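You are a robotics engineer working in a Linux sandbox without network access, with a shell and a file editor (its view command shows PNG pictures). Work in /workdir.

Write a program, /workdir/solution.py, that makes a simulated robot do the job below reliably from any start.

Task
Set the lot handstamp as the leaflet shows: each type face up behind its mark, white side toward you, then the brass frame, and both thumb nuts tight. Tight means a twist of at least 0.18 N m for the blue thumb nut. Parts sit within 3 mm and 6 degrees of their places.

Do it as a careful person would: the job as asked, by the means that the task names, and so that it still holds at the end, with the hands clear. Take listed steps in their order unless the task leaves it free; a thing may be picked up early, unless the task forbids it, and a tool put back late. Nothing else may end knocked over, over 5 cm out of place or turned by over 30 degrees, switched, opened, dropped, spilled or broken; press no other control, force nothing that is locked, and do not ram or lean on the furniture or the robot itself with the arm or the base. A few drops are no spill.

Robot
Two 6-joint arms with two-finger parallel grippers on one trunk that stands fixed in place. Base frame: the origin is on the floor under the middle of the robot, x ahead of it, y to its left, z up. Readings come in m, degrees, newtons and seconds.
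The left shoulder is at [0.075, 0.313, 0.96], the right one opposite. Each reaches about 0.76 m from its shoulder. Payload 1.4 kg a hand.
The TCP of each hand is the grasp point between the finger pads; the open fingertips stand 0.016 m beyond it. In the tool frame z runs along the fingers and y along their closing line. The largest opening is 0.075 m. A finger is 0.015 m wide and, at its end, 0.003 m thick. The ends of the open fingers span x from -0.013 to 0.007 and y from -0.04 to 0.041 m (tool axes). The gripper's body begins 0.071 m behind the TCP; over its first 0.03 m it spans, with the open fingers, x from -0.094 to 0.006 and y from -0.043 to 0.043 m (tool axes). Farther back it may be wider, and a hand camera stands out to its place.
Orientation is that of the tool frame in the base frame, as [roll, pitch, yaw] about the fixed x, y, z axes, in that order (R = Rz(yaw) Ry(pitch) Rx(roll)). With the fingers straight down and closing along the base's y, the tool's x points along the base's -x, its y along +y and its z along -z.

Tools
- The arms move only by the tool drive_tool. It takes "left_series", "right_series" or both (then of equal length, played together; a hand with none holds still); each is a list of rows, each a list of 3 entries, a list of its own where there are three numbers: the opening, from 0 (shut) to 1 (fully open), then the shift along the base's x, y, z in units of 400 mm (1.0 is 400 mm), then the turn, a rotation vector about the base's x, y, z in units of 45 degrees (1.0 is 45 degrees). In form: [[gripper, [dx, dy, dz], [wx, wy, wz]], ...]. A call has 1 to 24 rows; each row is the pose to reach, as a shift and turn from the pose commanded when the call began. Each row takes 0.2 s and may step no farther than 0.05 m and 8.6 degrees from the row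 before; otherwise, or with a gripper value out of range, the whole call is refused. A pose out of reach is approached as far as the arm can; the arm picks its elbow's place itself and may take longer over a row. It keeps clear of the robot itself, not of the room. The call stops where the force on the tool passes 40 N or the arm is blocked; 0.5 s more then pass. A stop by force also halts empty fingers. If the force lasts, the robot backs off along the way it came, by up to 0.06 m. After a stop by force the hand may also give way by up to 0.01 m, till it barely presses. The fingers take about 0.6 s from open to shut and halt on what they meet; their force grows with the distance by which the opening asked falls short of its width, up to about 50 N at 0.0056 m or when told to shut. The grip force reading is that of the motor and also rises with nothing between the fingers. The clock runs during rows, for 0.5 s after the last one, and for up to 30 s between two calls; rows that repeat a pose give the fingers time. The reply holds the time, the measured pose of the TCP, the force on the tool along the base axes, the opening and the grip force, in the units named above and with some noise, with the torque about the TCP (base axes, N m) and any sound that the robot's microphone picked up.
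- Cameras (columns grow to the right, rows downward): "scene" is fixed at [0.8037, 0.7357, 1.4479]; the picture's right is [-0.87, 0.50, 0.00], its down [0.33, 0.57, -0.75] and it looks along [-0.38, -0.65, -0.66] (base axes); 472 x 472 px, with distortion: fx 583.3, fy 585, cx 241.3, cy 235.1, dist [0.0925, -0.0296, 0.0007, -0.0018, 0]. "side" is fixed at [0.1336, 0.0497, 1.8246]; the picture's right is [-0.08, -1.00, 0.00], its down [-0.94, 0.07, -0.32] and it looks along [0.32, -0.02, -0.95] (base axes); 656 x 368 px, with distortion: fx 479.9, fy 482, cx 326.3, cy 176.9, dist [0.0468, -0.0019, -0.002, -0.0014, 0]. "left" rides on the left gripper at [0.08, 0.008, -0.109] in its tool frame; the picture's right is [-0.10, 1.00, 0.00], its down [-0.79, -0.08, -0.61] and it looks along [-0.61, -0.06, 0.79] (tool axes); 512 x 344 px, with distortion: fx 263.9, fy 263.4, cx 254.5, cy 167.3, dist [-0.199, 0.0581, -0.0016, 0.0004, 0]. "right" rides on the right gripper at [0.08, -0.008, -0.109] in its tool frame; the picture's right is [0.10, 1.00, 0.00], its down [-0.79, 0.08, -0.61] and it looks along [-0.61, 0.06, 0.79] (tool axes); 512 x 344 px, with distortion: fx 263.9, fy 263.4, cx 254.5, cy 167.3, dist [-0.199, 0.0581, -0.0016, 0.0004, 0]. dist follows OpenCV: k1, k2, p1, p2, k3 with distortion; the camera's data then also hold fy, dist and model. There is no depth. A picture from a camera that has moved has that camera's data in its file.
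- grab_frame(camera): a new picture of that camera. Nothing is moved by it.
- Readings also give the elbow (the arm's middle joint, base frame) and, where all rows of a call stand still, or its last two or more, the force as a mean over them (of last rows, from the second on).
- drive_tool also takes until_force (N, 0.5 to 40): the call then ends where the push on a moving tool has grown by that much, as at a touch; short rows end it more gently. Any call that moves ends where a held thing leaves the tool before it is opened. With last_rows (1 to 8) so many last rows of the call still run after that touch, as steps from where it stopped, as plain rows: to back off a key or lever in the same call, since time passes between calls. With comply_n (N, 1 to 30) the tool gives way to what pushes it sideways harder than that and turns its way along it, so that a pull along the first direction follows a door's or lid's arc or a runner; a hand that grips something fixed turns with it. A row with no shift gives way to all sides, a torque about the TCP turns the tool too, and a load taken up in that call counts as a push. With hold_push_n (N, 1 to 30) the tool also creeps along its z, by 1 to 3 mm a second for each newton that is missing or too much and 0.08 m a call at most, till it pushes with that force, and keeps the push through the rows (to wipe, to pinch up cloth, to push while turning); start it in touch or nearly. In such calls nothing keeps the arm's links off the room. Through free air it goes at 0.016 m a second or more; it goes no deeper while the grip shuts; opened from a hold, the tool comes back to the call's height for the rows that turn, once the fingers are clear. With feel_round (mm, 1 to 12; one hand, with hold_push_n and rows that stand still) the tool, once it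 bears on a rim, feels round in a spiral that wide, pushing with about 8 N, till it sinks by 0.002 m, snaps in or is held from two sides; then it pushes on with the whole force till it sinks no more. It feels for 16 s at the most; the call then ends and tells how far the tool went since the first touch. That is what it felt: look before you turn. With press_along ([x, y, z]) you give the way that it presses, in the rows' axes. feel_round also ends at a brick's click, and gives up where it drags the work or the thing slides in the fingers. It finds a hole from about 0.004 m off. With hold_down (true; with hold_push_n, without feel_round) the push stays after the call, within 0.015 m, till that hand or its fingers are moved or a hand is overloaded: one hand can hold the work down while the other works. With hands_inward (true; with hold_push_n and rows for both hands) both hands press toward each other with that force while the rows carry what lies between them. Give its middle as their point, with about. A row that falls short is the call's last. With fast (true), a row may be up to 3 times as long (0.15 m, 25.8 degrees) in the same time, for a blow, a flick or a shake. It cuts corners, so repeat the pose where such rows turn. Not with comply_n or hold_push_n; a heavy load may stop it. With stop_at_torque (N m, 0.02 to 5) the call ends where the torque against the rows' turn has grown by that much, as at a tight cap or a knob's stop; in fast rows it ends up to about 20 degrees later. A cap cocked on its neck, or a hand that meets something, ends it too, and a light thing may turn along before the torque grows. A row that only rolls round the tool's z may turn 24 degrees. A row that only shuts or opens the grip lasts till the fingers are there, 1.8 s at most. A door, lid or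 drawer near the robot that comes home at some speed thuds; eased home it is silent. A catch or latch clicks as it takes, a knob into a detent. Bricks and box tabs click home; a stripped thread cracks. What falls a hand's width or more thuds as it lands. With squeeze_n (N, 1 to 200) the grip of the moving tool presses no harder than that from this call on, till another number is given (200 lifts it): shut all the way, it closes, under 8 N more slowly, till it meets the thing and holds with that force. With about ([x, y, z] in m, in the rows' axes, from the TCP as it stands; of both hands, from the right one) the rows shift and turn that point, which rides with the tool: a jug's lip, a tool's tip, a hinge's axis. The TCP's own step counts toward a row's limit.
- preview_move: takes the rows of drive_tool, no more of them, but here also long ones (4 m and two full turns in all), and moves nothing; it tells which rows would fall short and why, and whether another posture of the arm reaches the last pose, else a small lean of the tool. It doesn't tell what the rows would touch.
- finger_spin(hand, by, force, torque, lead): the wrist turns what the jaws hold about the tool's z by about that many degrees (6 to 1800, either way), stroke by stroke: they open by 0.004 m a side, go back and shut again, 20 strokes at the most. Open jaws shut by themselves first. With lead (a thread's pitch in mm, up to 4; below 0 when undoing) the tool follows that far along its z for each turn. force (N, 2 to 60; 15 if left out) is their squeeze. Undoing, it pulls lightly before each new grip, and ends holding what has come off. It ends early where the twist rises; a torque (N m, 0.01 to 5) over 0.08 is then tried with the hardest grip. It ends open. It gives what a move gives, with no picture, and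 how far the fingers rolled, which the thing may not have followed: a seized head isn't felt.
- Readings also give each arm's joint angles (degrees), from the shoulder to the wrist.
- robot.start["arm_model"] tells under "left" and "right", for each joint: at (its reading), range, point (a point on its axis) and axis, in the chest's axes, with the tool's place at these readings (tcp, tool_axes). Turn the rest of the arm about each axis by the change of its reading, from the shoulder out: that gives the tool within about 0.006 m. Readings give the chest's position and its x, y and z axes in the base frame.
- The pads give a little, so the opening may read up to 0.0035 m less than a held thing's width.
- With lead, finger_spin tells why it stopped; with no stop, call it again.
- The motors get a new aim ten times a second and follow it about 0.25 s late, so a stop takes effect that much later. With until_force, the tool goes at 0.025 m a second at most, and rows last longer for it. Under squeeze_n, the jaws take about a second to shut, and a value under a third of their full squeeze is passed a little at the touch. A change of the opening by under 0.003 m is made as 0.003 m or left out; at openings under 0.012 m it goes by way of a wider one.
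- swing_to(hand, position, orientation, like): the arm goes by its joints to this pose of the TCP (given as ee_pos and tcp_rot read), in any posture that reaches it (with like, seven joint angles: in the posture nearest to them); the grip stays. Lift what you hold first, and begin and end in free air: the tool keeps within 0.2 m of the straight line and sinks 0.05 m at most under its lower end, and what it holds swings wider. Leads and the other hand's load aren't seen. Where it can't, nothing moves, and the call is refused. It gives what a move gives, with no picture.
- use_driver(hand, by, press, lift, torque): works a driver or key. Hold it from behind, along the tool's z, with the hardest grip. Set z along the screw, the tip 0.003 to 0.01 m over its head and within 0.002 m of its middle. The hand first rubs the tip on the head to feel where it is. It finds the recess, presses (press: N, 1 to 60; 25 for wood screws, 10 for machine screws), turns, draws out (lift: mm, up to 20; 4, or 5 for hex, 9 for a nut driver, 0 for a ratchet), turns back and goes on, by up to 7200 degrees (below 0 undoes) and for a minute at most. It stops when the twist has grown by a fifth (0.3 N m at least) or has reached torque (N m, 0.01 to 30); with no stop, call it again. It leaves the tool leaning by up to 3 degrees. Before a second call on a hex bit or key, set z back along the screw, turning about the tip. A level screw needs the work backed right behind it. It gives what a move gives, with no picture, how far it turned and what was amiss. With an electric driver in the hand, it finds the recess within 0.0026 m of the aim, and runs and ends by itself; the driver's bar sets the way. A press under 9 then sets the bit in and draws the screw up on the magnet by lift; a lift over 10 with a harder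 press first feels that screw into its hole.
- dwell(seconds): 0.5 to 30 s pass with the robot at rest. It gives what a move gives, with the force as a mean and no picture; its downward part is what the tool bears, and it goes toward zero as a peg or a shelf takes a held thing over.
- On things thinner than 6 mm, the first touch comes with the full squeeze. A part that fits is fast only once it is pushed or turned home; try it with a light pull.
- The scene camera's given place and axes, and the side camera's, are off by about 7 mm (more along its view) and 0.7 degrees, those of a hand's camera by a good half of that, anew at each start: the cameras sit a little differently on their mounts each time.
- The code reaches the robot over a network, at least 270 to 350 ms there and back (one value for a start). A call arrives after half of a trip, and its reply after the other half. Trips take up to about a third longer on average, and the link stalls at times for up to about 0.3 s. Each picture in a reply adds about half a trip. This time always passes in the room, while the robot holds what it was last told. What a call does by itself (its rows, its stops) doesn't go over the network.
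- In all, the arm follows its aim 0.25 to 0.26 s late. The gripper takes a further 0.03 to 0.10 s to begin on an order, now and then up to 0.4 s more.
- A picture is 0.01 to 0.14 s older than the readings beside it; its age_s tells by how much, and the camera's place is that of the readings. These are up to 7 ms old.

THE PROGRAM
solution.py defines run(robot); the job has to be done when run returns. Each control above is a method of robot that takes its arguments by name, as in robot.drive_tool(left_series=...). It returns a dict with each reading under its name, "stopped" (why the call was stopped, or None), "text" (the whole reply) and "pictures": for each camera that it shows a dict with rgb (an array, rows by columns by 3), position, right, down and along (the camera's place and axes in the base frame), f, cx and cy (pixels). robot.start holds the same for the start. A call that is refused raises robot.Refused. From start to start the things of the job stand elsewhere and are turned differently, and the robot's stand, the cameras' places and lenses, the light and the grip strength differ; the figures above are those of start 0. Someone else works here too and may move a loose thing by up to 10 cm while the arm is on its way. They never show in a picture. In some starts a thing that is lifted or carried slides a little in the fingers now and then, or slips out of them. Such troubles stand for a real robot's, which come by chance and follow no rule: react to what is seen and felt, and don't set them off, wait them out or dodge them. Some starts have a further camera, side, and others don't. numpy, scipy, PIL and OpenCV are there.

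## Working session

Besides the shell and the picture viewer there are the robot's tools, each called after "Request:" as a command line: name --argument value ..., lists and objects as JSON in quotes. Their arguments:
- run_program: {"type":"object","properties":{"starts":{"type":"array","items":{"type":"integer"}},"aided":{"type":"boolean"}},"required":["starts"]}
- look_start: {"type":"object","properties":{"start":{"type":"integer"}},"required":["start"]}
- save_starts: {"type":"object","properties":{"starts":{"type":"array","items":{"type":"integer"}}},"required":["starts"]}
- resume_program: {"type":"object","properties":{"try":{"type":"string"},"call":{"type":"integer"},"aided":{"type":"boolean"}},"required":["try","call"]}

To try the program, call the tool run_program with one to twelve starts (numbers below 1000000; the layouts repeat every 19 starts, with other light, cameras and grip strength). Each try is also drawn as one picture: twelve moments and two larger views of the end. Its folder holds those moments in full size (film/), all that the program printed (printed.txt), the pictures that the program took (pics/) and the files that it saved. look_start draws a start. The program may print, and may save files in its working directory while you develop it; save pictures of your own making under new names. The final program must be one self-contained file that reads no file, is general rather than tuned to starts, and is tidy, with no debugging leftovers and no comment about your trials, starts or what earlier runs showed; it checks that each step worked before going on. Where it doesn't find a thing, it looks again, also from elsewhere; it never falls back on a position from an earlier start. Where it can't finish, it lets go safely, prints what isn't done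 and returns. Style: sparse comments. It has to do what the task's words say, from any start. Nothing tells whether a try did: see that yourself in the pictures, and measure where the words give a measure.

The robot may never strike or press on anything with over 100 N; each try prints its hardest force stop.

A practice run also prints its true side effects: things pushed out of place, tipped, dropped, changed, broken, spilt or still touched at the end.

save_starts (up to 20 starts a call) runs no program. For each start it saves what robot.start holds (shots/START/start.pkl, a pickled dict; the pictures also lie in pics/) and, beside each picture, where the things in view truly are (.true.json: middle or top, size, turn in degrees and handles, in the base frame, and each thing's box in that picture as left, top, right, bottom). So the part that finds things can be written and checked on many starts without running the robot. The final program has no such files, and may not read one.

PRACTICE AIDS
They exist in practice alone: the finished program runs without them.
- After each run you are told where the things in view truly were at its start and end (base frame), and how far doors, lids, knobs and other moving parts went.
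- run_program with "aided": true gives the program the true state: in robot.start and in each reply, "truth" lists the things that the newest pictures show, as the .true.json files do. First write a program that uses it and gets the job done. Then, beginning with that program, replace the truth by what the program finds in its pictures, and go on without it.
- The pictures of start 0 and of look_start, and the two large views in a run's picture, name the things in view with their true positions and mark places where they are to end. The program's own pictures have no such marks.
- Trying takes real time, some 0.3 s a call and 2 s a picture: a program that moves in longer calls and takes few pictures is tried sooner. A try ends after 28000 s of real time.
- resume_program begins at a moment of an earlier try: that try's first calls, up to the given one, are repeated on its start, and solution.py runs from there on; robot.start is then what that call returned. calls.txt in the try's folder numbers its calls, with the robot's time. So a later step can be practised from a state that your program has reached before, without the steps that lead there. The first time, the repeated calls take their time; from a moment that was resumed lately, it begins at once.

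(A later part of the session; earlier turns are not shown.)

```bash
cd /workdir && cat src/d_arm.py src/e_plan.py
```

```text
# -------------------------------------------------------------------- arms

JOINTS = [0, 1, 3, 4, 5, 6]
PLAY = np.array([0.45, 1.55, 1.1, 0.9, 0.7, 0.7]) * DEG
BACKLASH = 0.14 * DEG
STIFFNESS = np.array([80, 80, 80, 10, 10, 10]) * 1000.0
TREMBLE = PLAY * (1, 1, -1, 1, 1, 1)
DOWN = np.diag([-1.0, 1.0, -1.0])
FULL_OPENING = 75.0


class Arm:
    """One arm with its camera. Its joint offsets and its place are learnt from what it sees."""

    def __init__(self, robot, side):
        self.robot, self.side = robot, side
        self.mirror = 1 if side == 'left' else -1
        model = robot.start['arm_model'][side]
        chest = np.array(robot.start['chest position'])
        self.zero = np.radians(model['at'])[JOINTS]
        self.limits = np.radians(model['range'])[JOINTS].T
        self.pivots = (np.array(model['point'])[JOINTS] + chest) * 1000
        self.axes = unit(np.array(model['axis'])[JOINTS])
        self.zero_pose = pose((np.array(model['tcp']) + chest) * 1000,
                              Rotation.from_matrix(np.transpose(model['tool_axes'])).as_matrix())
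        self.base = pose()
        self.errors = np.zeros((3, 6))
        self.doubt = np.diag(np.r_[30, 30, 30, DEG * np.r_[0.4, 0.4, 2, 1, 1.2, 1.2, 4, 3, 3, 0, 3, 3, 3, 0, 0],
                                   np.full(6, BACKLASH)] ** 2)
        self.reading = self.zero
        self.held = self.grip = self.way = self.tint = None
        self.read(robot.start)
        self.aim, self.sag, self.burden = self.reading.copy(), np.zeros(6), 0
        self.asked = self.opening
        self.mount = self.told_mount = inv(self.forward(self.reading)[0]) @ camera_pose(robot.start['pictures'][side])

    def forward(self, q):
        """Tool poses in the base frame and their Jacobians."""
        shape = q.shape[:-1]
        R, t, pivots, axes = np.broadcast_to(np.eye(3), shape + (3, 3)), np.zeros(shape + (3,)), [], []
        for i, (pivot, axis) in enumerate(zip(self.pivots, self.axes)):
            pivots.append(R @ pivot + t)
            axes.append(R @ axis)
            K, angle = skew(axis), (q[..., i] - self.zero[i])[..., None, None]
            R = R @ (np.eye(3) + np.sin(angle) * K + (1 - np.cos(angle)) * (K @ K))
            t = pivots[-1] - R @ pivot
        T = np.zeros(shape + (4, 4))
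        T[..., :3, :3], T[..., :3, 3], T[..., 3, 3] = R, t, 1
        T = T @ self.zero_pose
        pivots, axes = np.stack(pivots, -2), np.stack(axes, -2)
        J = np.concatenate([np.cross(axes, T[..., None, :3, 3] - pivots), axes], -1)
        return T, np.swapaxes(J, -1, -2), pivots

    def inverse(self, goals, q):
        """Joint angles for tool poses in the base frame, and how far they miss."""
        q = np.broadcast_to(q, goals.shape[:-2] + (6,)).copy()
        scale = np.array([1, 1, 1, 200, 200, 200])
        for _ in range(30):
            T, J, _ = self.forward(q)
            miss, J = gap(goals, T) * scale, J * scale[:, None]
            if np.abs(miss).max() < 0.01:
                break
            Jt = np.swapaxes(J, -1, -2)
            step = solve(Jt @ J + 20 * np.eye(6), Jt @ miss[..., None])[..., 0]
            q = np.clip(q + step / np.maximum(np.abs(step).max(-1, keepdims=True) / 0.5, 1), *self.limits)
        return q, norm(miss, axis=-1)

    def joints_for(self, goals):
        """True joint angles for tool poses in the work frame, and the room left to the arm's limits in mm."""
        goals = inv(self.base) @ goals
        q = np.tile(np.array([0, 30, 95, 45, 90, 0]) * DEG, goals.shape[:-2] + (1,))
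        out = carried(goals, np.array([[-44.0, 0, -166]]))[..., 0, :] - self.pivots[0]
        heading = np.arctan2(out[..., 1], out[..., 0])
        facing = np.arctan2(-goals[..., 1, 0], -goals[..., 0, 0])
        q[..., 0] = -self.mirror * heading
        q[..., 5] = np.clip(self.mirror * ((facing - heading + np.pi) % (2 * np.pi) - np.pi), -2, 2)
        q, miss = self.inverse(goals, q)
        pivots = self.forward(q)[2]
        links = norm(np.diff(pivots[..., 1:4, :], axis=-2), axis=-1).sum(-1)
        stretch = links - norm(pivots[..., 3, :] - pivots[..., 1, :], axis=-1)
        readings = q - self.error(q)
        to_limit = np.minimum(readings - self.limits[0], self.limits[1] - readings).min(-1)
        return q, np.where(miss < 0.5, np.minimum(stretch, 3 * to_limit / DEG), -miss)

    def tools_at(self, q):
        return self.base @ self.forward(q)[0]

    def weight_arms(self, q):
        """The lever of the hand's weight about each joint, in m."""
        return -self.forward(q)[1][..., 2, :] / 1000

    def error(self, q):
        """How far the true joint angles lie beyond their readings."""
        offsets, flex, slack = self.errors
        return offsets + flex * self.weight_arms(q) + slack

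    @property
    def joints(self):
        return self.reading + self.error(self.reading + self.errors[0])

    @property
    def tool(self):
        return self.tools_at(self.joints)

    def read(self, reply):
        self.reply = reply
        T = pose(np.array(reply[self.side + '_ee_pos']) * 1000,
                 Rotation.from_euler('xyz', reply[self.side + '_tcp_rot'], degrees=True).as_matrix())
        reading = self.inverse(T, np.radians(reply[self.side + '_joint angles'])[JOINTS])[0]
        moved, self.reading = np.abs(reading - self.reading), reading
        self.opening = reply[self.side + '_opening'] * 1000
        kept = np.r_[np.ones(18), np.exp(-moved / (0.5 * DEG))]
        self.errors[2] *= kept[18:]
        self.doubt = self.doubt * np.outer(kept, kept) + np.diag(
            np.r_[np.zeros(6), 1e-5 * (moved.mean() + 2 * moved), np.zeros(6), (1 - kept[18:] ** 2) * BACKLASH ** 2])
        self.carry()
        return reply

    def carry(self):
        if self.held:
            self.held.T = self.tool @ self.grip

    def sensitivity(self):
        """How the camera's pose changes with what is learnt."""
        T, J, _ = self.forward(self.joints)
        tool = self.base @ T
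        camera = tool @ self.mount
        J = lever(camera[:3, 3] - tool[:3, 3]) @ np.kron(np.eye(2), self.base[:3, :3]) @ J
        return np.hstack([lever(camera[:3, 3]), J, J * self.weight_arms(self.joints), J])

    def camera_doubt(self):
        H = self.sensitivity()
        return H @ self.doubt @ H.T + spread(0.15, 0.05)

    def distrust(self):
        self.doubt[6:12, 6:12] += DEG ** 2 * np.eye(6)

    def learn(self, camera, doubt):
        H, before = self.sensitivity(), self.camera_doubt()
        gain = self.doubt @ H.T @ inv(before)
        for _ in range(2):
            step = gain @ gap(camera, self.tool @ self.mount)
            self.base = pose(step[:3], turn(step[3:6])) @ self.base
            self.errors += step[6:].reshape(3, 6)
        self.doubt = self.doubt - gain @ (before - doubt) @ gain.T

    def picture(self):
        """A picture taken at rest."""
        for _ in range(4):
            picture = self.robot.grab_frame(camera=self.side)['pictures'][self.side]
            if norm(gap(camera_pose(picture) @ inv(self.told_mount), self.forward(self.reading)[0])[:3]) < 2.2:
                break
            self.read(self.robot.dwell(seconds=0.5))
        view = View(picture, self.tool @ self.mount)
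        view.hide_hand(self.tool, self.opening)
        return view

    def send(self, aims, openings, may_stop=False, **options):
        """Drives through these joint aims, and tells whether it got to their end."""
        openings = np.broadcast_to(openings, len(aims))
        for first in range(0, len(aims), 24):
            steps = gap(self.forward(aims[first:first + 24])[0], self.forward(self.aim)[0])
            rows = [[float(np.clip(o / FULL_OPENING, 0, 1)), (s[:3] / 400).tolist(), (s[3:] / DEG / 45).tolist()]
                    for s, o in zip(steps, openings[first:])]
            self.read(self.robot.drive_tool(**{self.side + '_series': rows}, **options))
            self.aim, self.asked = aims[first:first + 24][-1], openings[first:first + 24][-1]
            stopped = self.reply['stopped'] or 'out of reach' in self.reply['text'] and 'a pose was out of reach'
            if stopped:
                self.aim_anew()
                if not may_stop:
                    raise Trouble(stopped)
                return False
            if self.held and not may_stop and self.opening < self.way.width - 6:
                raise Trouble('the %s has slipped out of the fingers' % self.held.name)
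        return True

    def aim_anew(self):
        """Sets the commanded pose, which a stop leaves unknown, to where the arm is."""
        self.aim = self.reading + self.bias(self.reading)
        T = self.forward(self.aim)[0]
        with contextlib.suppress(self.robot.Refused):
            self.read(self.robot.swing_to(hand=self.side, position=(T[:3, 3] / 1000).tolist(),
                                          orientation=Rotation.from_matrix(T[:3, :3]).as_euler('xyz', True).tolist(),
                                          like=np.insert(self.aim / DEG, 2, 0).tolist()))

    def follow(self, path, opening=None, **options):
        """Follows true joint angles, leading each joint by the lag of its friction."""
        path = path - self.error(path)
        lead = np.clip(self.aim - self.reading - self.bias(self.reading), -PLAY / 2, PLAY / 2)
        aims, last = [], self.reading
        for q in path:
            share = np.clip(np.abs(q - last) / (0.15 * DEG), 0, 1)
            lead = lead + share * (np.sign(q - last) * PLAY / 2 - lead)
            aims.append(q + lead)
            last = q
        aims = self.in_rows(np.array(aims) + self.bias(path))
        return self.send(aims, self.asked if opening is None else opening, **options)

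    def bias(self, q, force=(0, 0, 0)):
        """How far the aims must lie beyond these joint angles to bear the load and push with a force."""
        force = (np.asarray(force, float) + Z * self.burden) @ self.base[:3, :3]
        return self.sag + (force[..., None, :] @ self.forward(q)[1][..., :3, :])[..., 0, :] / STIFFNESS

    def unload(self):
        """Leaves the weight of the held thing to what it rests on."""
        aim = self.aim - self.bias(self.reading)
        self.burden = 0
        self.send(np.linspace(self.aim, aim + self.sag, 5)[1:], self.asked)

    def tremble(self, tools, forces=(0, 0, 0), strength=1.0, fade=8):
        """Goes through tool poses, one to a row, with a tremor that frees the joints of their friction."""
        forces = np.broadcast_to(forces, (len(tools), 3))
        rows = np.minimum(np.arange(len(tools) + fade + 1), len(tools) - 1)
        q = self.inverse(inv(self.base) @ np.array(tools), self.joints)[0]
        aims = (q - self.error(q) + self.bias(q, forces))[rows]
        sizes = np.r_[np.full(len(tools), strength), np.linspace(strength, 0.55, fade), 0]
        return self.send(aims + (sizes * (-1) ** np.arange(len(rows)))[:, None] * TREMBLE, self.asked)

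    def poise(self, goal, within=0.6, tries=4):
        """Brings the tool to rest at a pose in free air, as closely as the readings can tell."""
        for _ in range(tries):
            self.tremble([goal] * 2, strength=1.3)
            miss = gap(goal, self.tool)
            self.sag += 0.5 * (self.inverse(inv(self.base) @ goal, self.joints)[0] - self.joints)
            self.sag = np.clip(self.sag, -DEG, DEG)
            if norm(miss[:3] * (1, 1, 0.5)) < within:
                break
        return miss

    def in_rows(self, aims):
        rows = [self.aim]
        for aim in aims:
            fine = self.forward(np.linspace(rows[-1], aim, 9))[0]
            steps = gap(fine[1:], fine[:-1])
            n = 8 * max(norm(steps[:, :3], axis=1).max() / 45, norm(steps[:, 3:], axis=1).max() / (8 * DEG))
            rows += list(np.linspace(rows[-1], aim, int(n) + 2)[1:])
        return np.array(rows[1:])

    def way_along(self, path):
        """The way from the first joint angles to each, in mm; turns and swings of the joints count too."""
        tools = self.forward(path)[0]
        steps = gap(tools[1:], tools[:-1])
        sizes = norm(steps[:, :3], axis=1), 250 * norm(steps[:, 3:], axis=1), 380 * np.abs(np.diff(path, axis=0))[:, :4].max(1)
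        return np.r_[0, np.cumsum(np.max(sizes, 0) + 1e-6)]

    def line(self, start, goal, pace, ease=True):
        """True joint angles along a straight move, about `pace` mm to a row."""
        step = gap(goal, start)
        n = int(self.way_along(self.inverse(inv(self.base) @ np.array([start, goal]), self.joints)[0])[1] / pace) + 1 + ease
        shares = np.arange(1, n + 1) / n
        if ease:
            shares = np.sin(shares * np.pi / 2)
        return self.inverse(inv(self.base) @ np.array([nudged(start, step * s) for s in shares]), self.joints)[0]

    def paced(self, knots, pace=32):
        """True joint angles along a way through some knots, slow at both ends."""
        fine = np.vstack([np.linspace(a, b, 12, endpoint=False) for a, b in zip(knots, knots[1:])] + [knots[-1:]])
        way = self.way_along(fine)
        ends = np.minimum([0.3 * pace, 0.15 * pace, 0.7 * pace], way[-1] * np.array([0.25, 0.1, 0.3]))
        middle = way[-1] - ends[0] - ends[2]
        stops = np.r_[ends[0] + np.linspace(0, middle, int(middle / pace) + 2), way[-1] - ends[1], way[-1]]
        return np.transpose([np.interp(stops, way, joint) for joint in fine.T])

    def slide(self, goal, pace=20, **options):
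        return self.follow(self.line(self.tool, goal, pace), **options)

    def settle(self, goal, within, tries=3):
        """Repeats small moves till the readings put the tool at the goal."""
        for _ in range(tries):
            self.slide(goal)
            if np.all(np.abs(gap(goal, self.tool)[:3]) < within):
                break

    def aim_for(self, tool):
        q = self.joints_for(tool)[0]
        return q - self.error(q) + self.bias(q)

    def set_opening(self, opening, rows=2, **options):
        return self.send(np.tile(self.aim, (rows, 1)), opening, **options)


# ---------------------------------------------------------------- planning

def grip_pose(tip, yaw, tilt, lean=0):
    """The tool with the middle of its fingertips at `tip`, tilted about its closing line."""
    R = turn(Y * -lean * DEG) @ turn(Z * yaw * DEG) @ turn(Y * -tilt * DEG) @ DOWN
    return pose(np.asarray(tip, float) - 16 * R[:, 2], R)


def nut_grip(yaw, tilt):
    return grip_pose(turn(Z * yaw * DEG) @ (4 * np.tan(tilt * DEG) - 3, 0, 3 + 0.06 * abs(tilt)), yaw, tilt)


class Grip:
    """A way to hold a thing: the tool in its frame, also as it is set down, its width and a cost."""

    def __init__(self, tool, width, cost, seats=True, down=None):
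        self.tool, self.width, self.cost, self.seats = tool, width, cost, seats
        self.down = tool if down is None else down
        self.opening = width + (10 if width > 30 else 14)


@functools.cache
def grips_for(kind):
    grips = []
    if kind == 'type':
        for yaw in (0, 90, 180, -90):
            along, width = turn(Z * yaw * DEG) @ X, 16 if yaw % 180 else TYPE_WIDTH
            for tilt, off in itertools.product(range(-50, 51, 10), (-4, -2, 0, 2, 4)):
                tip = along * (off + 6 * np.tan(tilt * DEG)) + Z * (20.5 + 0.04 * abs(tilt))
                grips.append(Grip(grip_pose(tip, yaw, tilt), width, (tilt / 22) ** 2 + (off / 4) ** 2, width == 16))
            # A type that lies is held askew and rights itself the last bit as it is set down.
            for tilt, side in itertools.product(range(45, 136, 5), (-1, 1)):
                tool = grip_pose(side * 0.5 * along + 21 * Z, yaw, side * tilt)
                tipped = pose(2.2 * Z, turn(np.cross(Z, along) * side * 13 * DEG))
                grips.append(Grip(tool, width, 9, False, tipped @ tool))
    elif kind == 'nut':
        for yaw, tilt in itertools.product(range(0, 360, 30), range(-40, 41, 10)):
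            grips.append(Grip(nut_grip(yaw, tilt), 26, (tilt / 22) ** 2))
    else:
        # Far away the frame is only reached with the hand leaning across it.
        for yaw, tilt, lean in itertools.product((90, -90), range(-30, 31, 10), (0, 7, 10, 13, 16, 18, 20)):
            low = 2.5 + 0.05 * abs(tilt)
            tool = grip_pose(Z * (low - 0.22 * lean), yaw, tilt, lean)
            grips.append(Grip(tool, 40, (tilt / 22) ** 2 + lean / 3, lean == 0, grip_pose(Z * low, yaw, tilt)))
    return grips


def clearance(obstacles, tools, opening, load=None):
    """Least distance between the obstacles and the hand, with what it carries, at each tool pose."""
    centres, radii = hand_balls(round(opening))
    if load is not None:
        centres, radii = np.vstack([centres, load]), np.r_[radii, np.zeros(len(load))]
    least = []
    for T in tools:
        near = obstacles.around(T[:3, 3], 60 if load is None else 60 + np.ptp(load, axis=0).max() / 2)
        least.append((near.distance(carried(T, centres)) - radii).min())
    return np.array(least)


def reach_costs(arm, tools):
    """How near the arm's limits each tool pose lies; infinite where it can't be come down to."""
    cost = np.full(tools.shape[:-2], np.inf)
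    downward = tools[..., 2, 2] < -0.6
    if downward.any():
        room = arm.joints_for(np.array([tools[downward], shifted(tools[downward], Z * 45)]))[1].min(0)
        cost[downward] = np.where(room > 6, (np.maximum(36 - room, 0) / 11) ** 2, np.inf)
    return cost


def room_cost(obstacles, tool, grip, seating=False):
    """How tightly the hand fits at a tool pose; infinite where it doesn't."""
    openings, spare = ([grip.width - 1], 2) if seating else ([grip.width, grip.opening], 2.5)
    free = np.array([clearance(obstacles, [tool], opening)[0] for opening in openings])
    return np.inf if free.min() < 0.2 * spare else 4 * np.mean(np.maximum(1 - free / spare / 1.5, 0) ** 2)
```

```bash
cd /workdir && cat src/f_bench.py
```

```text
# ------------------------------------------------------------------- bench

class Bench:
    """The arms and all that is known of the things before them."""

    def __init__(self, robot):
        self.robot = robot
        self.rng = np.random.default_rng(0)
        self.arms = [Arm(robot, side) for side in ('left', 'right')]
        self.board, self.block = make_board(), make_block()
        self.bodies = [self.board, self.block, make_leaflet()]
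        self.active = self.view = None
        self.found, self.last_seen = {}, {}

    def loose(self):
        return [b for b in self.bodies if b.kind != 'fixed' and b.holder is None and not b.seated]

    def obstacles(self, *without):
        return Boxes([b for body in self.bodies if body.holder is None and body not in without
                      for b in body.solid.placed(body.T)])

    def forget(self, body):
        self.bodies.remove(body)
        self.last_seen[body.name] = body.middle

    # Moving

    def travel(self, arm, goal, opening=None):
        """Goes to a tool pose by the shortest of a few ways that keeps clear of everything."""
        obstacles, start = self.obstacles(), arm.tool
        load = carried(arm.grip, arm.held.outline) if arm.held else None
        width = max(arm.opening, opening or 0)
        if arm.joints_for(goal)[1] < 2 or clearance(obstacles, [goal], width, load)[0] < 0:
            raise Trouble('a pose is out of the %s hand\'s reach' % arm.side)
        best = -np.inf, None
        for level, back in itertools.product((0, 110, 150), (0, 40, 80, 130)):
            ends = [shifted(T, (-0.25 * rise, 0, rise)) for T in (start, goal) for rise in [max(level - T[2, 3], 0)]]
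            vias = ends + [shifted(T, (-max(back + min(T[0, 3], 0), 0), 0, 0)) for T in ends]
            q, room = arm.joints_for(np.array([vias[0], vias[2], vias[3], vias[1], goal]))
            path = arm.paced(np.vstack([arm.joints, q[(room > 3) | (np.arange(5) == 4)]]))
            tools = arm.tools_at(path)
            needed = np.minimum.reduce([np.full(len(path), 14.0)] + [
                clearance(obstacles, [T], width, load)[0] - 1.5 + 0.2 * norm(tools[:, :3, 3] - T[:3, 3], axis=1)
                for T in (start, goal)])
            best = max(best, ((clearance(obstacles, tools, width, load) - needed).min(), path), key=by_first)
            if best[0] >= 0:
                break
        if best[0] < -6:
            raise Trouble('no free way for the %s hand' % arm.side)
        arm.follow(best[1], opening)

    def park(self, arm):
        goal = arm.base @ pose((230, 480 * arm.mirror, 950), DOWN)
        if norm(gap(goal, arm.tool)[:3]) > 40:
            self.travel(arm, goal)

    def use(self, arm):
        if self.active is not arm:
            self.park(self.arms[1 - self.arms.index(arm)])
            self.active = arm

    def view_from(self, target, distance, arms=None, facing=None, whim=0, spare=15, opening=FULL_OPENING):
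        """Brings a hand to where a point lies some way beyond its fingertips, in its camera's sight."""
        ways = np.array(list(itertools.product(range(-120, 121, 20), range(-20, 41, 15), (1, 1.35))))
        tools = np.array([grip_pose(target, yaw, tilt) @ pose(-Z * distance * far) for yaw, tilt, far in ways])
        yaws, tilts, fars = ways.T
        taste = (yaws / 60) ** 2 if facing is None else 12 * np.sin((yaws - facing) * DEG) ** 2
        taste = taste + ((tilts - 12) / 20) ** 2 + 6 * (fars - 1) + whim * self.rng.random(len(ways))
        arms, obstacles = arms or self.arms, self.obstacles()
        costs = np.array([reach_costs(arm, tools) + taste + 1.5 * (arm is not self.active) for arm in arms])
        for k, i in zip(*np.unravel_index(np.argsort(costs, None)[:np.isfinite(costs).sum()], costs.shape)):
            eye = (tools[i] @ arms[k].mount)[:3, 3]
            if (clearance(obstacles, tools[i:i + 1], opening)[0] > spare
                    and obstacles.cast(eye, unit(target - eye)[None])[0][0] > norm(target - eye) - 45):
                self.use(arms[k])
                self.travel(arms[k], tools[i], opening)
                return arms[k]
        raise Trouble('no place to look from')

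    # Seeing

    def place_camera(self, view, doubt):
        """Moves a view's camera to where the things at rest fit best; gives the share of edges that do."""
        expected = view.T
        edges = Edges(view, self.bodies, 5, [body for body in self.bodies if body.holder is None])
        if len(edges) < 30:
            return 0

        def tried(start, reaches=(8, 5, 3, 2)):
            view.T = start
            return align(view, edges, expected, doubt, reaches), view.T

        best = tried(expected)
        if best[0] < 0.7 or np.trace(doubt[:3, :3]) > 200:
            faces = np.array([carried(b.T, FACE * Z[None])[0] for b in self.bodies if b.kind == 'type'])
            view.T = expected
            best = max([best] + [tried(T) for T in camera_guesses(view, 2 * doubt, faces.reshape(-1, 3))], key=by_first)
        for k in range(60):
            if best[0] > 0.7 - 0.004 * k:
                break
            centre, size = (best[1], 0.1) if k % 2 else (expected, 1 + k / 10)
            start = nudged(centre, self.rng.multivariate_normal(np.zeros(6), size * doubt))
            best = max(best, tried(start, (12, 8, 5, 3, 2)), key=by_first)
        view.T = best[1]
        return best[0]

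    def look(self, arm):
        """Takes a picture and updates the arm's calibration and the things in view."""
        view = self.view = arm.picture()
        expected, self.found = view.T, {}
        for _ in range(2):
            view.T, doubt = expected, arm.camera_doubt()
            self.share = self.place_camera(view, doubt)
            if self.share > 0.45:
                break
            arm.distrust()
        else:
            raise Unseen('the %s camera does not make out the board' % arm.side)
        if arm.held:
            self.follow_held(arm)
        self.edges = Edges(view, self.bodies)
        camera_doubt, found = adjust(view, self.edges, expected, doubt, (5, 4, 3, 3, 2, 2))
        arm.learn(view.T, camera_doubt)
        for body, (T, body_doubt, count, share) in found.items():
            self.found[body] = count, share
            if count < 12 or share < 0.45 or body is self.board:
                continue
            if body.holder:
                arm.grip = arm.mount @ inv(view.T) @ T
            else:
                body.T, body.doubt = T, (body_doubt + body.doubt) / 2
                body.sure |= not body.standing_type and count > 25 and share > 0.6
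        arm.carry()

    def fit_alone(self, body):
        """How well one body's edges can be fitted to the last picture, and its pose then."""
        edges = Edges(self.view, [b for b in self.bodies if b is not body] + [body], only=[body])
        if len(edges) < 12:
            return 0, body.T
        T, _, count, share = adjust(self.view, edges, self.view.T, spread(0.001, 0.001), (5, 4, 3, 2, 2))[1][body]
        return share * min(count / 25, 1), T

    def follow_held(self, arm):
        """Puts the held thing where the last picture shows it, in case it has slid between the pads."""
        body, view = arm.held, self.view
        pads = view.T @ inv(arm.mount) @ pose(10 * Z)
        attitude = pose(-10 * Z) @ arm.grip
        A = lever((pads @ attitude)[:3, 3] - pads[:3, 3]) @ np.kron(np.eye(2), pads[:3, :3])

        def fitted(T, slack):
            body.T, body.doubt = T, A @ spread((0.4 * slack, 0.3, 0.25 * slack), (0.4, 0.7 * slack, 0.4)) @ A.T
            return self.fit_alone(body)

        kept = fitted(pads @ attitude, 1)
        best = kept[0] + 0.1, pads @ attitude
        if kept[0] < 0.7:
            sizes = np.array([3, 0, 3, 0, 8 * DEG, 0])
            shape = fit_shape(view, paints(view, arm.tint), body, [pads], attitude, sizes, self.rng)[2]
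            best = max(best, fitted(pads @ attitude, 6), fitted(shape, 4), key=by_first)
        fitted(best[1] if best[0] > 0.5 else pads @ attitude, 1)
        arm.grip = arm.mount @ inv(view.T) @ body.T

    def in_sight(self, points, body=None, farthest=330):
        """The share of some points that the last picture shows."""
        sight = points - self.view.place
        reach = self.obstacles(body).cast(self.view.place, unit(sight))[0]
        return np.mean(self.view.shows(points) & (norm(sight, axis=1) < np.minimum(reach + 4, farthest)))

    def is_borne(self, points):
        """Whether a thing with this outline would rest on the board or beside it."""
        frames = [b for b in self.bodies if b.seated and b.kind == 'frame']
        ground = Boxes([b for body in [self.board, self.block] + frames for b in body.solid.placed(body.T)])
        tops = ground.tops(points - 5 * unit((points - points.mean(0)) * (1, 1, 0)))
        behind_leaflet = points[:, 0].mean() > 66 and points[:, 1].mean() > -80
        return abs(tops.max() - points[:, 2].min()) < 4 and points[:, 0].mean() < 250 and not behind_leaflet

    def covered_by(self, bodies):
        """The pixels of the last picture that some bodies or the hand cover."""
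        mask = self.view.hidden.copy()
        for body in bodies:
            points = carried(body.T, body.outline)
            if self.view.shows(points, 0).any():
                cv2.fillConvexPoly(mask, cv2.convexHull(np.round(self.view.project(points)).astype(np.int32)), 1)
        return cv2.dilate(mask, np.ones((7, 7), np.uint8)) > 0

    def take_stock(self, arm, fallen_types=False):
        """Looks, forgets the parts that have left their places and adds those that are new."""
        self.look(arm)
        paint, before = paints(self.view, arm.tint), list(self.bodies)
        for body in self.loose():
            if body.standing_type:
                continue
            support, covered = likeness(self.view, paint, body, body.T[None])
            count, share = self.found.get(body, (0, 1))
            shown = self.in_sight(carried(body.T, body.outline), body)
            if shown > 0.3 and (support[0] < 0.1 * covered[0] or count > 25 and share < 0.35):
                self.forget(body)
        self.read_types(paint)
        self.spot_parts(paint, 'nut', make_nut)
        self.spot_parts(paint, 'brass', make_frame)
        if fallen_types:
            self.spot_parts(paint, 'type', functools.partial(make_type, '?'))
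        if any(body not in before for body in self.bodies):
            self.look(arm)

    def read_types(self, paint):
        view, red, top = self.view, paint[MATERIALS.index('red')] > 0.7, CORNERS * (7, 6, 0)

        def legible(place, farthest=320, flattest=0.55):
            sight = view.place - place
            return norm(sight) < farthest and unit(sight)[2] > flattest and view.shows(place + top).all()

        standing = [b for b in self.loose() if b.standing_type]
        missing = [b for b in standing if legible(b.T[:3, 3] + FACE * Z, 300)
                   and self.in_sight(b.T[:3, 3] + FACE * Z + top, b) == 1 and self.found.get(b, (0, 0))[1] < 0.6]
        for pixel in patches(red & ~self.covered_by(b for b in self.bodies if b.seated or b.holder), 10):
            places = [view.on_level([pixel], level + FACE)[0] for level in LEVELS]
            faces = [Face(view, p) for p in places if legible(p) and self.is_borne(p + top - FACE * Z)]
            face = max(faces, key=lambda f: f.fit - abs(f.T[2, 3]) / 1000, default=None)
            if face is None or face.fit < 0.7:
                continue
            new, close = make_type(face.name[-1], face.T), legible(face.T[:3, 3] + FACE * Z, 260, 0.65)
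            body = min(standing, key=lambda b: norm((b.T - face.T)[:2, 3]), default=None)
            away = norm((body.T - face.T)[:2, 3]) if body else np.inf
            if away < 11:
                missing = [b for b in missing if b is not body]
                lead = face.lead(body.name, body.T)
                if away < 3 and lead > -0.04 * body.sure or body.sure and not close:
                    body.sure |= close and lead > 0.04
                    continue
                standing.remove(body)
                self.forget(body)
                new.visits = body.visits
            elif likeness(view, paint, new, new.T[None])[0][0] < 0 and self.fit_alone(new)[0] < 0.6:
                continue
            new.sure = close and face.lead(face.name, face.T) > 0.04
            for twin in self.loose():
                twin.sure &= twin.name != new.name
            self.bodies.append(new)
        for body in missing:
            self.forget(body)

    def spot_parts(self, paint, material, make):
        """Adds parts that lie flat, from patches of their colour that nothing known accounts for."""
        view, sample = self.view, make(pose())
        known = [b for b in self.bodies if b.kind == sample.kind or b.kind != 'fixed' and material == 'type']
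        mask = (paint[MATERIALS.index(material)] > 0.3) & ~self.covered_by(known)
        size = np.ptp(sample.outline, axis=0).max()
        for pixel in patches(cv2.erode(mask.astype(np.uint8), np.ones((3, 3))), 60)[:5]:
            fits = []
            for level, attitude in itertools.product(LEVELS, sample.attitudes()):
                place = view.on_level([pixel], level + 7)[0] - 7 * Z
                seeds = [yawed(place, yaw) for yaw in range(0, 360, 15)]
                seeds = [T for T in seeds if self.is_borne(carried(T @ attitude, sample.outline))]
                if seeds and norm(place - view.place) < 380:
                    sizes = np.array([3, size / 12, 0, 0, 0, 8 * DEG])
                    fits.append(fit_shape(view, paint, sample, seeds, attitude, sizes, self.rng))
            best = 0.5, None
            for _, purity, T in sorted(fits, key=by_first, reverse=True)[:4]:
                points = carried(T, sample.outline)
                if (purity > 0.4 and self.is_borne(points) and self.in_sight(points, farthest=400) > 0.5
                        and self.obstacles(self.board, self.block).distance(points).min() > -3):
                    best = max(best, self.fit_alone(make(T)), key=by_first)
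            if best[1] is not None:
                self.bodies.append(make(best[1]))

    def find(self, name, near=np.zeros(3)):
        """The loose part of a name, or else a fallen type that may be it; looks for it as far as needed."""
        grid = np.array(list(itertools.product((-120, -10), range(-290, 291, 145), [15])) + [(120, -160, 15), (120, -290, 15)])
        last = self.last_seen.get(name)
        places = sorted(grid, key=lambda p: norm(p - (near if last is None else last)))
        places = ([] if last is None else [np.r_[last[:2], 15]]) + places + places
        kin = name.split()[0]
        while True:
            parts = [b for b in self.loose() if b.name.startswith(kin)]
            parts.sort(key=lambda b: (b.name != name, norm(b.middle - near)))
            for body in parts:
                if body.sure and body.name in (name, UNREAD):
                    return body
            doubtful = [b for b in parts if not b.sure and b.visits < 3]
            try:
                if doubtful:
                    body = doubtful[0]
                    body.visits += 1
                    arm = self.view_from(body.middle, 110 if body.kind == 'frame' else 55, whim=4 * (body.visits - 1),
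                                         facing=yaw_of(body.T) if body.standing_type else None)
                elif places:
                    arm = self.view_from(places.pop(0), 90, whim=4 * (len(places) < len(grid)))
                else:
                    break
                self.take_stock(arm, kin == 'type' and not (doubtful and doubtful[0].standing_type))
            except Trouble:
                continue
        raise Trouble('the %s was not found' % name)

    # Getting to know the place

    def find_work(self):
        """Places the work frame roughly, from the red type faces in their racks."""
        pictures = self.robot.start['pictures']
        for attempt in range(4):
            finds = {name: find_board(View(p, camera_pose(p))) for name, p in pictures.items()}
            good = [T for name, (filled, T) in finds.items()
                    if filled >= 7 and (attempt or name not in ('left', 'right'))]
            if good:
                origin = nudged(good[0], np.mean([gap(T, good[0]) for T in good], 0))
                for arm in self.arms:
                    arm.base = inv(origin)
                return
            for arm in self.arms[:attempt]:
                arm.slide(grip_pose((300, (300 - 40 * attempt) * arm.mirror, 1020), -20 * arm.mirror, 0))
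            pictures = {name: self.robot.grab_frame(camera=name)['pictures'][name] for name in pictures}
        raise Trouble('the stamp board was not found')

    def calibrate(self, arm, target):
        """Fits a hand's camera to its fingers, and the arm to the board."""
        mount = arm.mount
        for whim in (0, 3, 6, 9):
            self.view_from(target, 150, [arm], whim=whim, spare=40, opening=30)
            shots = [(arm.picture(), arm.opening)]
            arm.set_opening(FULL_OPENING)
            score, arm.mount = fit_mount(shots + [(arm.picture(), arm.opening)], mount, arm.mirror, self.rng)
            if score > 0.45 - 0.04 * whim:
                with contextlib.suppress(Unseen):
                    self.look(arm)
                    arm.tint = board_tint(self.view, self.bodies)
                    return
        raise Trouble('the %s camera does not make out the board' % arm.side)

    def survey(self):
        self.find_work()
        self.bodies += [make_type('?', pose((*place, 0))) for place in RACK_PLACES]
        for arm in self.arms:
            rack = np.r_[RACK_PLACES[RACK_PLACES[:, 1] * arm.mirror > 0].mean(0), FACE]
            self.calibrate(arm, rack - 30 * arm.mirror * Y)
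            self.take_stock(self.view_from(rack, 70, [arm]))
        self.find(FRAME, np.array([120, -200, 15]))
        for whim in (0, 3, 6):
            arm = self.view_from(BLOCK_TOP * Z, 60, whim=whim)
            self.look(arm)
            self.look(arm)
            if self.found.get(self.block, (0, 0))[1] > 0.7:
                self.block.print_edges = learn_marks(self.view, self.block)
                return
        raise Trouble('the block was not made out')
```

```bash
cd /workdir && cat src/g_job.py
```

```text
# ---------------------------------------------------------------- handling

RELAY_COST, DETOUR_COST = 6, 40
SQUEEZES = {'type': 20, 'nut': 25, 'frame': 200}
WEIGHTS = {'type': 0, 'nut': 0, 'frame': 4.4}


class Handler(Bench):
    """Takes parts, passes them on and sets them down."""

    def options(self, body, T, seating, most=10):
        """The cheapest ways to take a thing from a pose or to seat it there: (cost, arm, grip)."""
        grips = [g for g in grips_for(body.kind) if g.seats or not seating]
        obstacles, options = self.obstacles(body), []
        tools = T @ np.array([g.tool for g in grips])
        for arm in self.arms:
            costs, ways = reach_costs(arm, tools) + [g.cost for g in grips], []
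            for k in np.argsort(costs):
                if np.isinf(costs[k]) or len(ways) >= most and costs[k] > sorted(w[0] for w in ways)[most - 1]:
                    break
                ways.append((costs[k] + room_cost(obstacles, tools[k], grips[k], seating), arm, grips[k]))
            options += sorted((w for w in ways if np.isfinite(w[0])), key=by_first)[:most]
        return sorted(options, key=by_first)

    def spots(self, body):
        """Free places where a thing can be set down, to be taken anew."""
        if body.kind == 'frame':
            spots = [yawed((x, y, TABLE), a) for x in (-125, -110) for y in range(-200, 201, 40) for a in (-10, 0, 10)]
        else:
            spots = [yawed((x, y, z), a) for x, z in ((-112, TABLE), (-56, 0)) for y in range(-120, 121, 40)
                     for a in range(0, 360 if body.kind == 'type' else 30, 30)]
        obstacles, outline = self.obstacles(body), body.outline[body.outline[:, 2] < 2] + 12 * Z
        return np.array([T for T in spots if obstacles.distance(carried(T, outline)).min() > 9])

    def relay(self, body, takes, seats, best=(np.inf, None, None, None)):
        """The best way by a spot, if it beats `best`. Where one spot won't do, it leads toward the middle."""
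        obstacles, spots = self.obstacles(body), self.spots(body)
        there = np.array([cost + reach_costs(arm, spots @ grip.down) for cost, arm, grip in takes])
        back = np.array([cost + reach_costs(arm, spots @ grip.tool) for cost, arm, grip in seats]
                        + [DETOUR_COST + np.abs(yaw_of(spots)) / 15 + np.abs(spots[:, 1, 3]) / 20])
        totals = RELAY_COST + there[:, None] + back + np.abs(spots[:, 1, 3]) / 200 + (spots[:, 2, 3] < 0) / 2

        @functools.cache
        def room(grip, spot, down):
            return room_cost(obstacles, spots[spot] @ (grip.down if down else grip.tool), grip)

        for i, k, spot in zip(*np.unravel_index(np.argsort(totals, None), totals.shape)):
            if not totals[i, k, spot] < best[0] - 1:
                break
            cost = totals[i, k, spot] + room(takes[i][2], spot, True)
            if cost < best[0] and k < len(seats):
                cost += room(seats[k][2], spot, False)
            best = min(best, (cost, *takes[i][1:], spots[spot]), key=by_first)
        return best

    def plan(self, body, goal):
        """The cost and the first move of the best way to a goal: arm, grip, and a spot if it goes by one."""
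        obstacles = self.obstacles(body)
        takes, seats = self.options(body, body.T, False), self.options(body, goal, True, 40)
        best = np.inf, None, None, None
        for cost, arm, grip in seats:
            if cost < min(best[0], 12):
                tool = body.T @ grip.tool
                cost += reach_costs(arm, tool[None])[0] + room_cost(obstacles, tool, grip)
                best = min(best, (cost, arm, grip, None), key=by_first)
        if not seats or not takes or best[0] < RELAY_COST + seats[0][0]:
            return best
        return self.relay(body, takes, seats[:10], best)

    def pick(self, arm, body, grip):
        self.use(arm)
        self.travel(arm, shifted(body.T @ grip.tool, Z * 45), grip.opening)
        share = 0
        for height, within in ((21, 2), (0, 1.2)):
            self.take_stock(arm)
            share = max(share, self.found.get(body, (0, 0))[1])
            if body not in self.bodies or height == 0 and share < 0.45:
                body.sure = False
                raise Trouble('the %s is not where it was' % body.name)
            if np.isinf(room_cost(self.obstacles(body), body.T @ grip.tool, grip)):
                raise Trouble('no room for the fingers at the ' + body.name)
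            arm.settle(shifted(body.T @ grip.tool, Z * height), within)
        step = gap(inv(arm.tool) @ body.T, inv(grip.tool)) * (1, 0, 1, 0, 1, 0)
        arm.set_opening(0, may_stop=True, squeeze_n=SQUEEZES[body.kind])
        if not -4.5 < arm.opening - grip.width < 2.5:
            arm.set_opening(grip.opening)
            self.forget(body)
            raise Trouble('missed the ' + body.name)
        arm.held, body.holder, arm.way, arm.grip = body, arm, grip, nudged(inv(grip.tool), step)
        self.look(arm)
        arm.burden = WEIGHTS[body.kind]
        arm.slide(shifted(arm.tool, Z * 45))
        self.look(arm)

    def put(self, arm, spot):
        body = arm.held

        def resting():
            tool = spot @ arm.way.down @ inv(arm.grip @ arm.way.tool)
            lowest = np.vstack([carried(arm.grip, body.outline), finger_points(arm.opening, [17], 5)])
            return shifted(tool, Z * (spot[2, 3] - carried(tool, lowest)[:, 2].min()))

        self.travel(arm, shifted(resting(), Z * 35))
        self.take_stock(arm)
        arm.slide(shifted(resting(), Z * 5))
        arm.slide(shifted(resting(), -Z), 3)
        self.release(arm, 14)
        body.T = nudged(spot, gap(body.T, spot) * (1, 1, 0, 0, 0, 1))
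        body.doubt = spread((2, 2, 0.3), (0.5, 0.5, 3))
        body.sure, body.visits = body.name != UNREAD, 0
        arm.slide(shifted(arm.tool, Z * 45))
        self.take_stock(arm)

    @staticmethod
    def release(arm, extra):
        if arm.burden:
            arm.unload()
        arm.held.holder = None
        arm.held = None
        arm.set_opening(arm.opening + extra)

    def fetch(self, name, goal):
        """Gets a part into a hand that can seat it at its goal."""
        for _ in range(5):
            body = self.find(name, goal[:3, 3])
            _, arm, grip, spot = self.plan(body, goal)
            if arm is None:
                body.sure = False
                break
            self.pick(arm, body, grip)
            if spot is None:
                return arm
            self.put(arm, spot)
        raise Trouble('no way to take the ' + name)

    def set_aside(self, arm):
        spot = self.relay(arm.held, [(0, arm, arm.way)], [])[3]
        if spot is None:
            raise Trouble('nowhere to put the ' + arm.held.name)
        self.put(arm, spot)

    def clear_hand(self):
        """Brings the working hand up and empty."""
        arm = self.active
        if arm.held:
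            arm.set_opening(0, 3, may_stop=True)
            if arm.opening < arm.way.width - 6:
                self.forget(arm.held)
                arm.held, arm.burden = None, 0
        if not arm.held and arm.asked == 0:
            arm.set_opening(arm.opening + 12)
        if arm.tool[2, 3] < 90:
            arm.slide(shifted(arm.tool, Z * 40))
        if arm.held:
            self.look(arm)
            self.set_aside(arm)

    def persist(self, step, *arguments, tries=8):
        """Repeats a step till it works."""
        for attempt in range(tries):
            try:
                if attempt:
                    self.clear_hand()
                return step(*arguments)
            except (Trouble, self.robot.Refused) as trouble:
                print('Trouble:', trouble)
                if attempt == tries - 1:
                    raise

    def work(self, arm, poses, pace):
        """Takes the held thing through some poses that may lie beyond what it touches."""
        tools = [arm.tool] + [T @ inv(arm.grip) for T in poses]
        paces = np.broadcast_to(pace, len(poses))
        arm.follow(np.vstack([arm.line(a, b, p, False) for a, b, p in zip(tools, tools[1:], paces)]))

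    def ease_down(self, arm, goal, ledges):
        """Works the held thing down to its goal on the block, past the ledges that it may land on."""
        def at(x, y, z):
            return self.block.T @ goal @ pose((x, y, z)) @ inv(arm.grip)

        def off():
            return (inv(self.block.T @ goal) @ arm.held.T)[:3, 3]

        def passes(top, below):
            arm.tremble([at(0, 0, z) for z in np.linspace(off()[2], top - 2, int(abs(off()[2] - top)) + 2)],
                        strength=0.8, fade=4)
            centre, rows = np.zeros(2), np.arange(18)
            for radius in (0, 1.3, 2.2, 3, 1.7):
                if off()[2] < below:
                    break
                angles = rows * 0.5 + self.rng.uniform(0, 2 * np.pi)
                ring = radius * np.interp(rows, (0, 3, 15, 17), (0, 1, 1, 0)) * [np.cos(angles), np.sin(angles)]
                push = np.minimum(rows / 3, 1) * (2 + 0.3 * arm.burden)
                arm.tremble([at(*xy, top - 2) for xy in centre + ring.T], -push[:, None] * Z, 0.8, 5)
                centre = np.clip(centre - 0.6 * off()[:2], -3, 3)
            return off()[2] < below

        hover = ledges[0][0] + 7
        self.travel(arm, at(0, 0, hover + 16))
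        self.look(arm)
        for _ in range(6):
            for _ in range(2):
                arm.poise(at(0, 0, hover), tries=2)
                self.look(arm)
            if all(passes(*ledge) for ledge in ledges):
                self.look(arm)
                if off()[2] < ledges[-1][1] + 1:
                    return
            arm.tremble([at(0, 0, z) for z in np.linspace(off()[2], hover + 2, 12)], strength=0.7, fade=4)
        raise Trouble('the %s would not go on' % arm.held.name)


# --------------------------------------------------------------------- job

NUT_OPENING, THREAD, TIGHT = 42, 1.0, 0.45
NUT_SEAT = BLOCK_TOP + FRAME_THICK


class Job(Handler):
    def __init__(self, robot):
        super().__init__(robot)
        self.side, self.line, self.frame, self.nuts, self.tight = 1, [], None, {}, set()

    def slot_place(self, count, side):
        """The pose of a type in a row that is packed from the slot's end toward -side."""
        return self.block.T @ pose((0, side * ((count + 0.5) * TYPE_WIDTH - SLOT_END), SLOT_FLOOR))

    def choose_side(self):
        """Chooses the end of the slot to begin at."""
        types, costs = {glyph: self.find('type ' + glyph) for glyph in LINE}, {}
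        for side in (1, -1):
            poses, costs[side] = {body: body.T for body in types.values()}, 0
            for count, glyph in enumerate(LINE[::side]):
                costs[side] += min(self.plan(types[glyph], self.slot_place(count, side))[0], 100)
                types[glyph].T = self.slot_place(count, side)
            for body, T in poses.items():
                body.T = T
        self.side = min(costs, key=costs.get)

    def seat_type(self):
        """Sets the next type down along its neighbour."""
        count, side = len(self.line), self.side

        def at(x, y, z, tip=4):
            return self.slot_place(count, side) @ pose((x, side * y, z), turn(Y * tip * DEG))

        def off():
            return (inv(at(0, 0, 0, 0)) @ body.T)[:3, 3] * (1, side, 1)

        arm = self.fetch('type ' + LINE[::side][count], at(0, 0, 0, 0))
        body, last = arm.held, count == len(LINE) - 1
        self.travel(arm, at(-2, 5, 44) @ inv(arm.grip))
        self.look(arm)
        for more in range(5):
            arm.settle(at(-2, 4, 17) @ inv(arm.grip), 1.5, 2)
            self.look(arm)
            along, press = (-0.5 - more if count else 5), -2 - more
            self.work(arm, [at(-2.5, along, 14), at(-2.5, along, 6), at(6 + more, along, 5), at(2, -1, press)], (3, 3, 2, 3))
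            if off()[2] < 6.5:
                self.work(arm, [at(1, -1, press, 0), at(0, -5, press - 1, 0)], (4, 2))
                self.look(arm)
                if abs(off()[2]) < 2.5 and abs(off()[1]) < 2.5:
                    break
        else:
            raise Trouble('the %s would not go into the slot' % body.name)
        if last:
            self.work(arm, [at(0, 8, -2, 0)], 2)
        self.release(arm, 9)
        body.T = at(0, np.clip(off()[1], 0, 3 if last else 1), 0, 0)
        body.doubt, body.seated = spread((0.2, 0.7, 0.1), 0.4), True
        self.line.append(body)
        arm.slide(shifted(arm.tool, Z * 40))

    def set_type(self, count):
        if len(self.line) == count:
            self.seat_type()
        body = self.line[-1]
        self.look(self.active)
        if self.offset(body) is None and self.offsets([body])[0] is None:
            self.forget(self.line.pop())
            raise Trouble('the %s does not sit right' % body.name)

    def offset(self, body, lead=-0.03):
        """How far along the slot the last picture shows a type from its mark; None unless it sits right."""
        mark = self.block.T @ pose((0, (LINE.index(body.name[-1]) - 3.5) * PITCH, SLOT_FLOOR))
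        face = Face(self.view, body.T[:3, 3] + FACE * Z)
        _, fit, T = face.best(face.like(body.name, mark, 20))
        off = gap(inv(mark) @ T, pose())
        if fit > 0.7 and face.lead(body.name, mark) > lead and abs(off[0]) < 1.8 and abs(off[1]) < 4.5:
            body.T = mark @ pose(off[1] * Y)
            return off[1]

    def offsets(self, types):
        """The offsets of some seated types, from as many views from the front as it takes."""
        offsets = [None] * len(types)
        for whim in (0, 4, 8):
            unread = [body for body, offset in zip(types, offsets) if offset is None]
            if unread:
                self.look(self.view_from(np.mean([b.middle for b in unread], 0) + 12 * Z, 50, facing=0, whim=whim))
                offsets = [self.offset(body, 0.02) if offset is None else offset for body, offset in zip(types, offsets)]
        return offsets

    def take_back(self):
        """Takes the last type out of the line again."""
        body = self.line.pop()
        body.seated, body.sure = False, True
        takes = self.options(body, body.T, True)
        if not takes:
            raise Trouble('no way to take the ' + body.name)
        self.pick(takes[0][1], body, takes[0][2])
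        self.set_aside(self.active)
        body.sure = False

    def set_line(self):
        self.persist(self.choose_side)
        for _ in range(3):
            while len(self.line) < len(LINE):
                self.persist(self.set_type, len(self.line))
            offsets = self.persist(self.offsets, self.line)
            if None not in offsets:
                return
            while len(self.line) > offsets.index(None):
                self.take_back()
        raise Trouble('the line does not read right')

    def lay_frame(self):
        goal = pose(Z * BLOCK_TOP)
        arm = self.fetch(FRAME, self.block.T @ goal)
        frame = arm.held
        self.ease_down(arm, goal, [(24.5, 21), (18, 14.5), (0, 2.5)])
        self.release(arm, 10)
        frame.T, frame.doubt, frame.seated = self.block.T @ goal, spread((0.7, 0.7, 1), (0.5, 0.5, 0.4)), True
        self.frame, self.block.doubt = frame, spread((1, 1, 0.05), (0.02, 0.02, 0.4))
        for body in self.line:
            body.doubt = spread((0.7, 1.5, 0.1), 0.4)
        arm.slide(shifted(arm.tool, Z * 45))

    def set_frame(self):
        if self.frame is None:
            self.lay_frame()
        frame = self.frame
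        for whim in (0, 4, 8):
            self.look(self.view_from(frame.middle, 80, whim=whim) if whim else self.active)
            off = carried(inv(self.block.T) @ frame.T, frame.outline) - frame.outline - BLOCK_TOP * Z
            if self.found.get(frame, (0, 0))[1] > 0.55 and np.abs(off).max() < 2.5:
                return
        self.frame = None
        self.forget(frame)
        raise Trouble('the frame does not lie flat on the block')

    def spread_line(self):
        """Shares the slot's play out, so that no type is left far from its mark."""
        for _ in range(4):
            offsets = self.offsets(self.line)
            if None in offsets:
                raise Trouble('the line does not read right')
            worst = max(offsets, key=abs)
            if abs(worst) < 2:
                return
            body = sorted(self.line, key=lambda b: worst * b.T[1, 3])[2]
            obstacles, grips = self.obstacles(*self.line), [g for g in grips_for('type') if g.seats]
            tools = shifted(body.T, 2 * Z) @ np.array([g.tool for g in grips])
            cost, arm, tool = min(((cost + grip.cost + room_cost(obstacles, tool, grip), arm, tool) for arm in self.arms
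                                   for cost, grip, tool in zip(reach_costs(arm, tools), grips, tools)), key=by_first)
            if np.isinf(cost):
                raise Trouble('no way to shift the types')
            self.use(arm)
            self.travel(arm, shifted(tool, Z * 30), 30)
            self.look(arm)
            arm.settle(tool, 1.2)
            arm.set_opening(0, squeeze_n=10)
            arm.slide(shifted(arm.tool, -8 * np.sign(worst) * Y), 2, may_stop=True)
            arm.set_opening(26)
            arm.slide(shifted(arm.tool, Z * 35))
        raise Trouble('a type stays too far from its mark')

    def start_nut(self, stud):
        goal = pose((0, stud, STUD_TOP))
        arm = self.fetch(NUT, shifted(self.block.T @ goal, -4 * Z))
        nut = arm.held
        self.ease_down(arm, goal, [(0, -2.6)])
        self.release(arm, 16)
        nut.T, nut.doubt, nut.seated = shifted(self.block.T @ goal, Z * -3.8), spread((0.7, 0.7, 1), 0.3), True
        self.nuts[stud] = nut
        arm.slide(shifted(arm.tool, Z * 30))

    def strokes_for(self, centre):
        """The arm, tilt and yaws of the longest stroke that can be made round a stud."""
        obstacles, yaws, best = self.obstacles(*self.nuts.values()), np.arange(-180, 181, 10), (0, None)
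        for arm, tilt in itertools.product(self.arms, (0, 10, 20, 30, 40, -10, -20, -30)):
            tools = pose(centre) @ np.array([nut_grip(yaw, tilt) for yaw in yaws])
            good = reach_costs(arm, tools) < 2.5
            good[good] = clearance(obstacles, tools[good], NUT_OPENING) > 2
            for run in (list(run) for ok, run in itertools.groupby(yaws, dict(zip(yaws, good)).get) if ok):
                run = run[max(len(run) - 18, 0) // 2:][:18]
                merit = run[-1] - run[0] - abs(tilt) / 2 + 15 * (arm is self.active)
                if len(run) > 2:
                    best = max(best, (merit, arm, tilt, run[-1], run[0]), key=by_first)
        if best[1] is None:
            raise Trouble('no room to turn a nut')
        return best[1:]

    def fit_nut(self, stud):
        """Starts a nut on a stud, runs it down with light strokes and tightens it."""
        def seat():
            return carried(self.block.T, np.array([[0, stud, NUT_SEAT]]))[0]

        def at(yaw):
            return pose(np.r_[seat()[:2], nut.T[2, 3]]) @ nut_grip(yaw, tilt)

        def sweep(begin, end):
            return arm.joints_for(np.array([at(yaw) for yaw in np.linspace(begin, end, abs(end - begin) // 7 + 2)]))[0]

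        def twist():
            return arm.reply[arm.side + '_wrist_torque'][2]

        def give_up(why):
            self.forget(self.nuts.pop(stud))
            raise Trouble('the nut ' + why)

        def gauge():
            for _ in range(3):
                nut.doubt = spread((0.5, 0.5, 1), 0.2)
                self.look(arm)
                if self.found.get(nut, (0, 0))[1] > 0.45:
                    return nut.T[2, 3] - seat()[2]
            give_up('is not on its stud')

        def tightens():
            arm.set_opening(0, 1, may_stop=True, squeeze_n=200)
            for yaw in np.arange(first - 3, max(last, first - 36) - 1, -3):
                arm.send(np.tile(arm.aim_for(at(yaw)), (2, 1)), 0, may_stop=True)
                felt = twist() - np.median(idle)
                if felt > TIGHT or arm.opening < 22 or norm(gap(arm.tool, at(yaw))[:2]) > 5:
                    break
            arm.set_opening(NUT_OPENING, 1)
            arm.follow(sweep(int(yaw), first))
            return felt > TIGHT

        if stud not in self.nuts:
            self.start_nut(stud)
        nut = self.nuts[stud]
        arm, tilt, first, last = self.strokes_for(seat())
        self.use(arm)
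        self.travel(arm, shifted(at(first), Z * 30), NUT_OPENING)
        gauge()
        arm.settle(at(first), 1.2)
        idle, heights, turned = [], [gauge()], 0
        for _ in range(int(12 * 360 / (first - last))):
            arm.set_opening(0, 1, may_stop=True, squeeze_n=10)
            slipped = not arm.follow(sweep(first, last), may_stop=True)
            idle.append(twist())
            snug = slipped or len(idle) > 3 and idle[-1] > np.median(idle) + 0.1
            arm.set_opening(NUT_OPENING, 1)
            turned += first - last
            nut.T = shifted(nut.T, -Z * np.clip(nut.T[2, 3] - seat()[2], 0, (first - last) / 360 * THREAD))
            arm.follow(sweep(last, first))
            if snug or turned > 330:
                heights.append(gauge())
                stalled = turned > 330 and heights[-1] > heights[-2] - 0.4
                if heights[-1] < 2 and (snug or stalled) and (tightens() or tightens()):
                    self.tight.add(stud)
                    arm.slide(shifted(arm.tool, Z * 35))
                    return
                if len(heights) > 3 and heights[-1] > max(heights[-4] - 0.8, 4):
                    give_up('does not take the thread')
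                turned = 0
        raise Trouble('the nut does not get tight')

    def do(self):
        self.persist(self.survey, tries=1)
        self.set_line()
        self.persist(self.set_frame)
        self.persist(self.spread_line, tries=3)
        for stud in (STUD_Y, -STUD_Y):
            self.persist(self.fit_nut, stud)

    def leave(self):
        if self.active:
            self.persist(self.clear_hand, tries=3)
            self.persist(self.park, self.active, tries=3)

    def undone(self):
        missing = ['type ' + glyph for glyph in LINE[::self.side][len(self.line):]]
        return missing + [FRAME] * (self.frame is None) + ['%d tight nuts' % (2 - len(self.tight))] * (len(self.tight) < 2)


def run(robot):
    job = Job(robot)
    for stage in (job.do, job.leave):
        try:
            stage()
        except (Trouble, robot.Refused) as trouble:
            print('Stopped:', trouble)
    print('Not done: ' + ', '.join(job.undone()) if job.undone() else 'The handstamp is set.')
```

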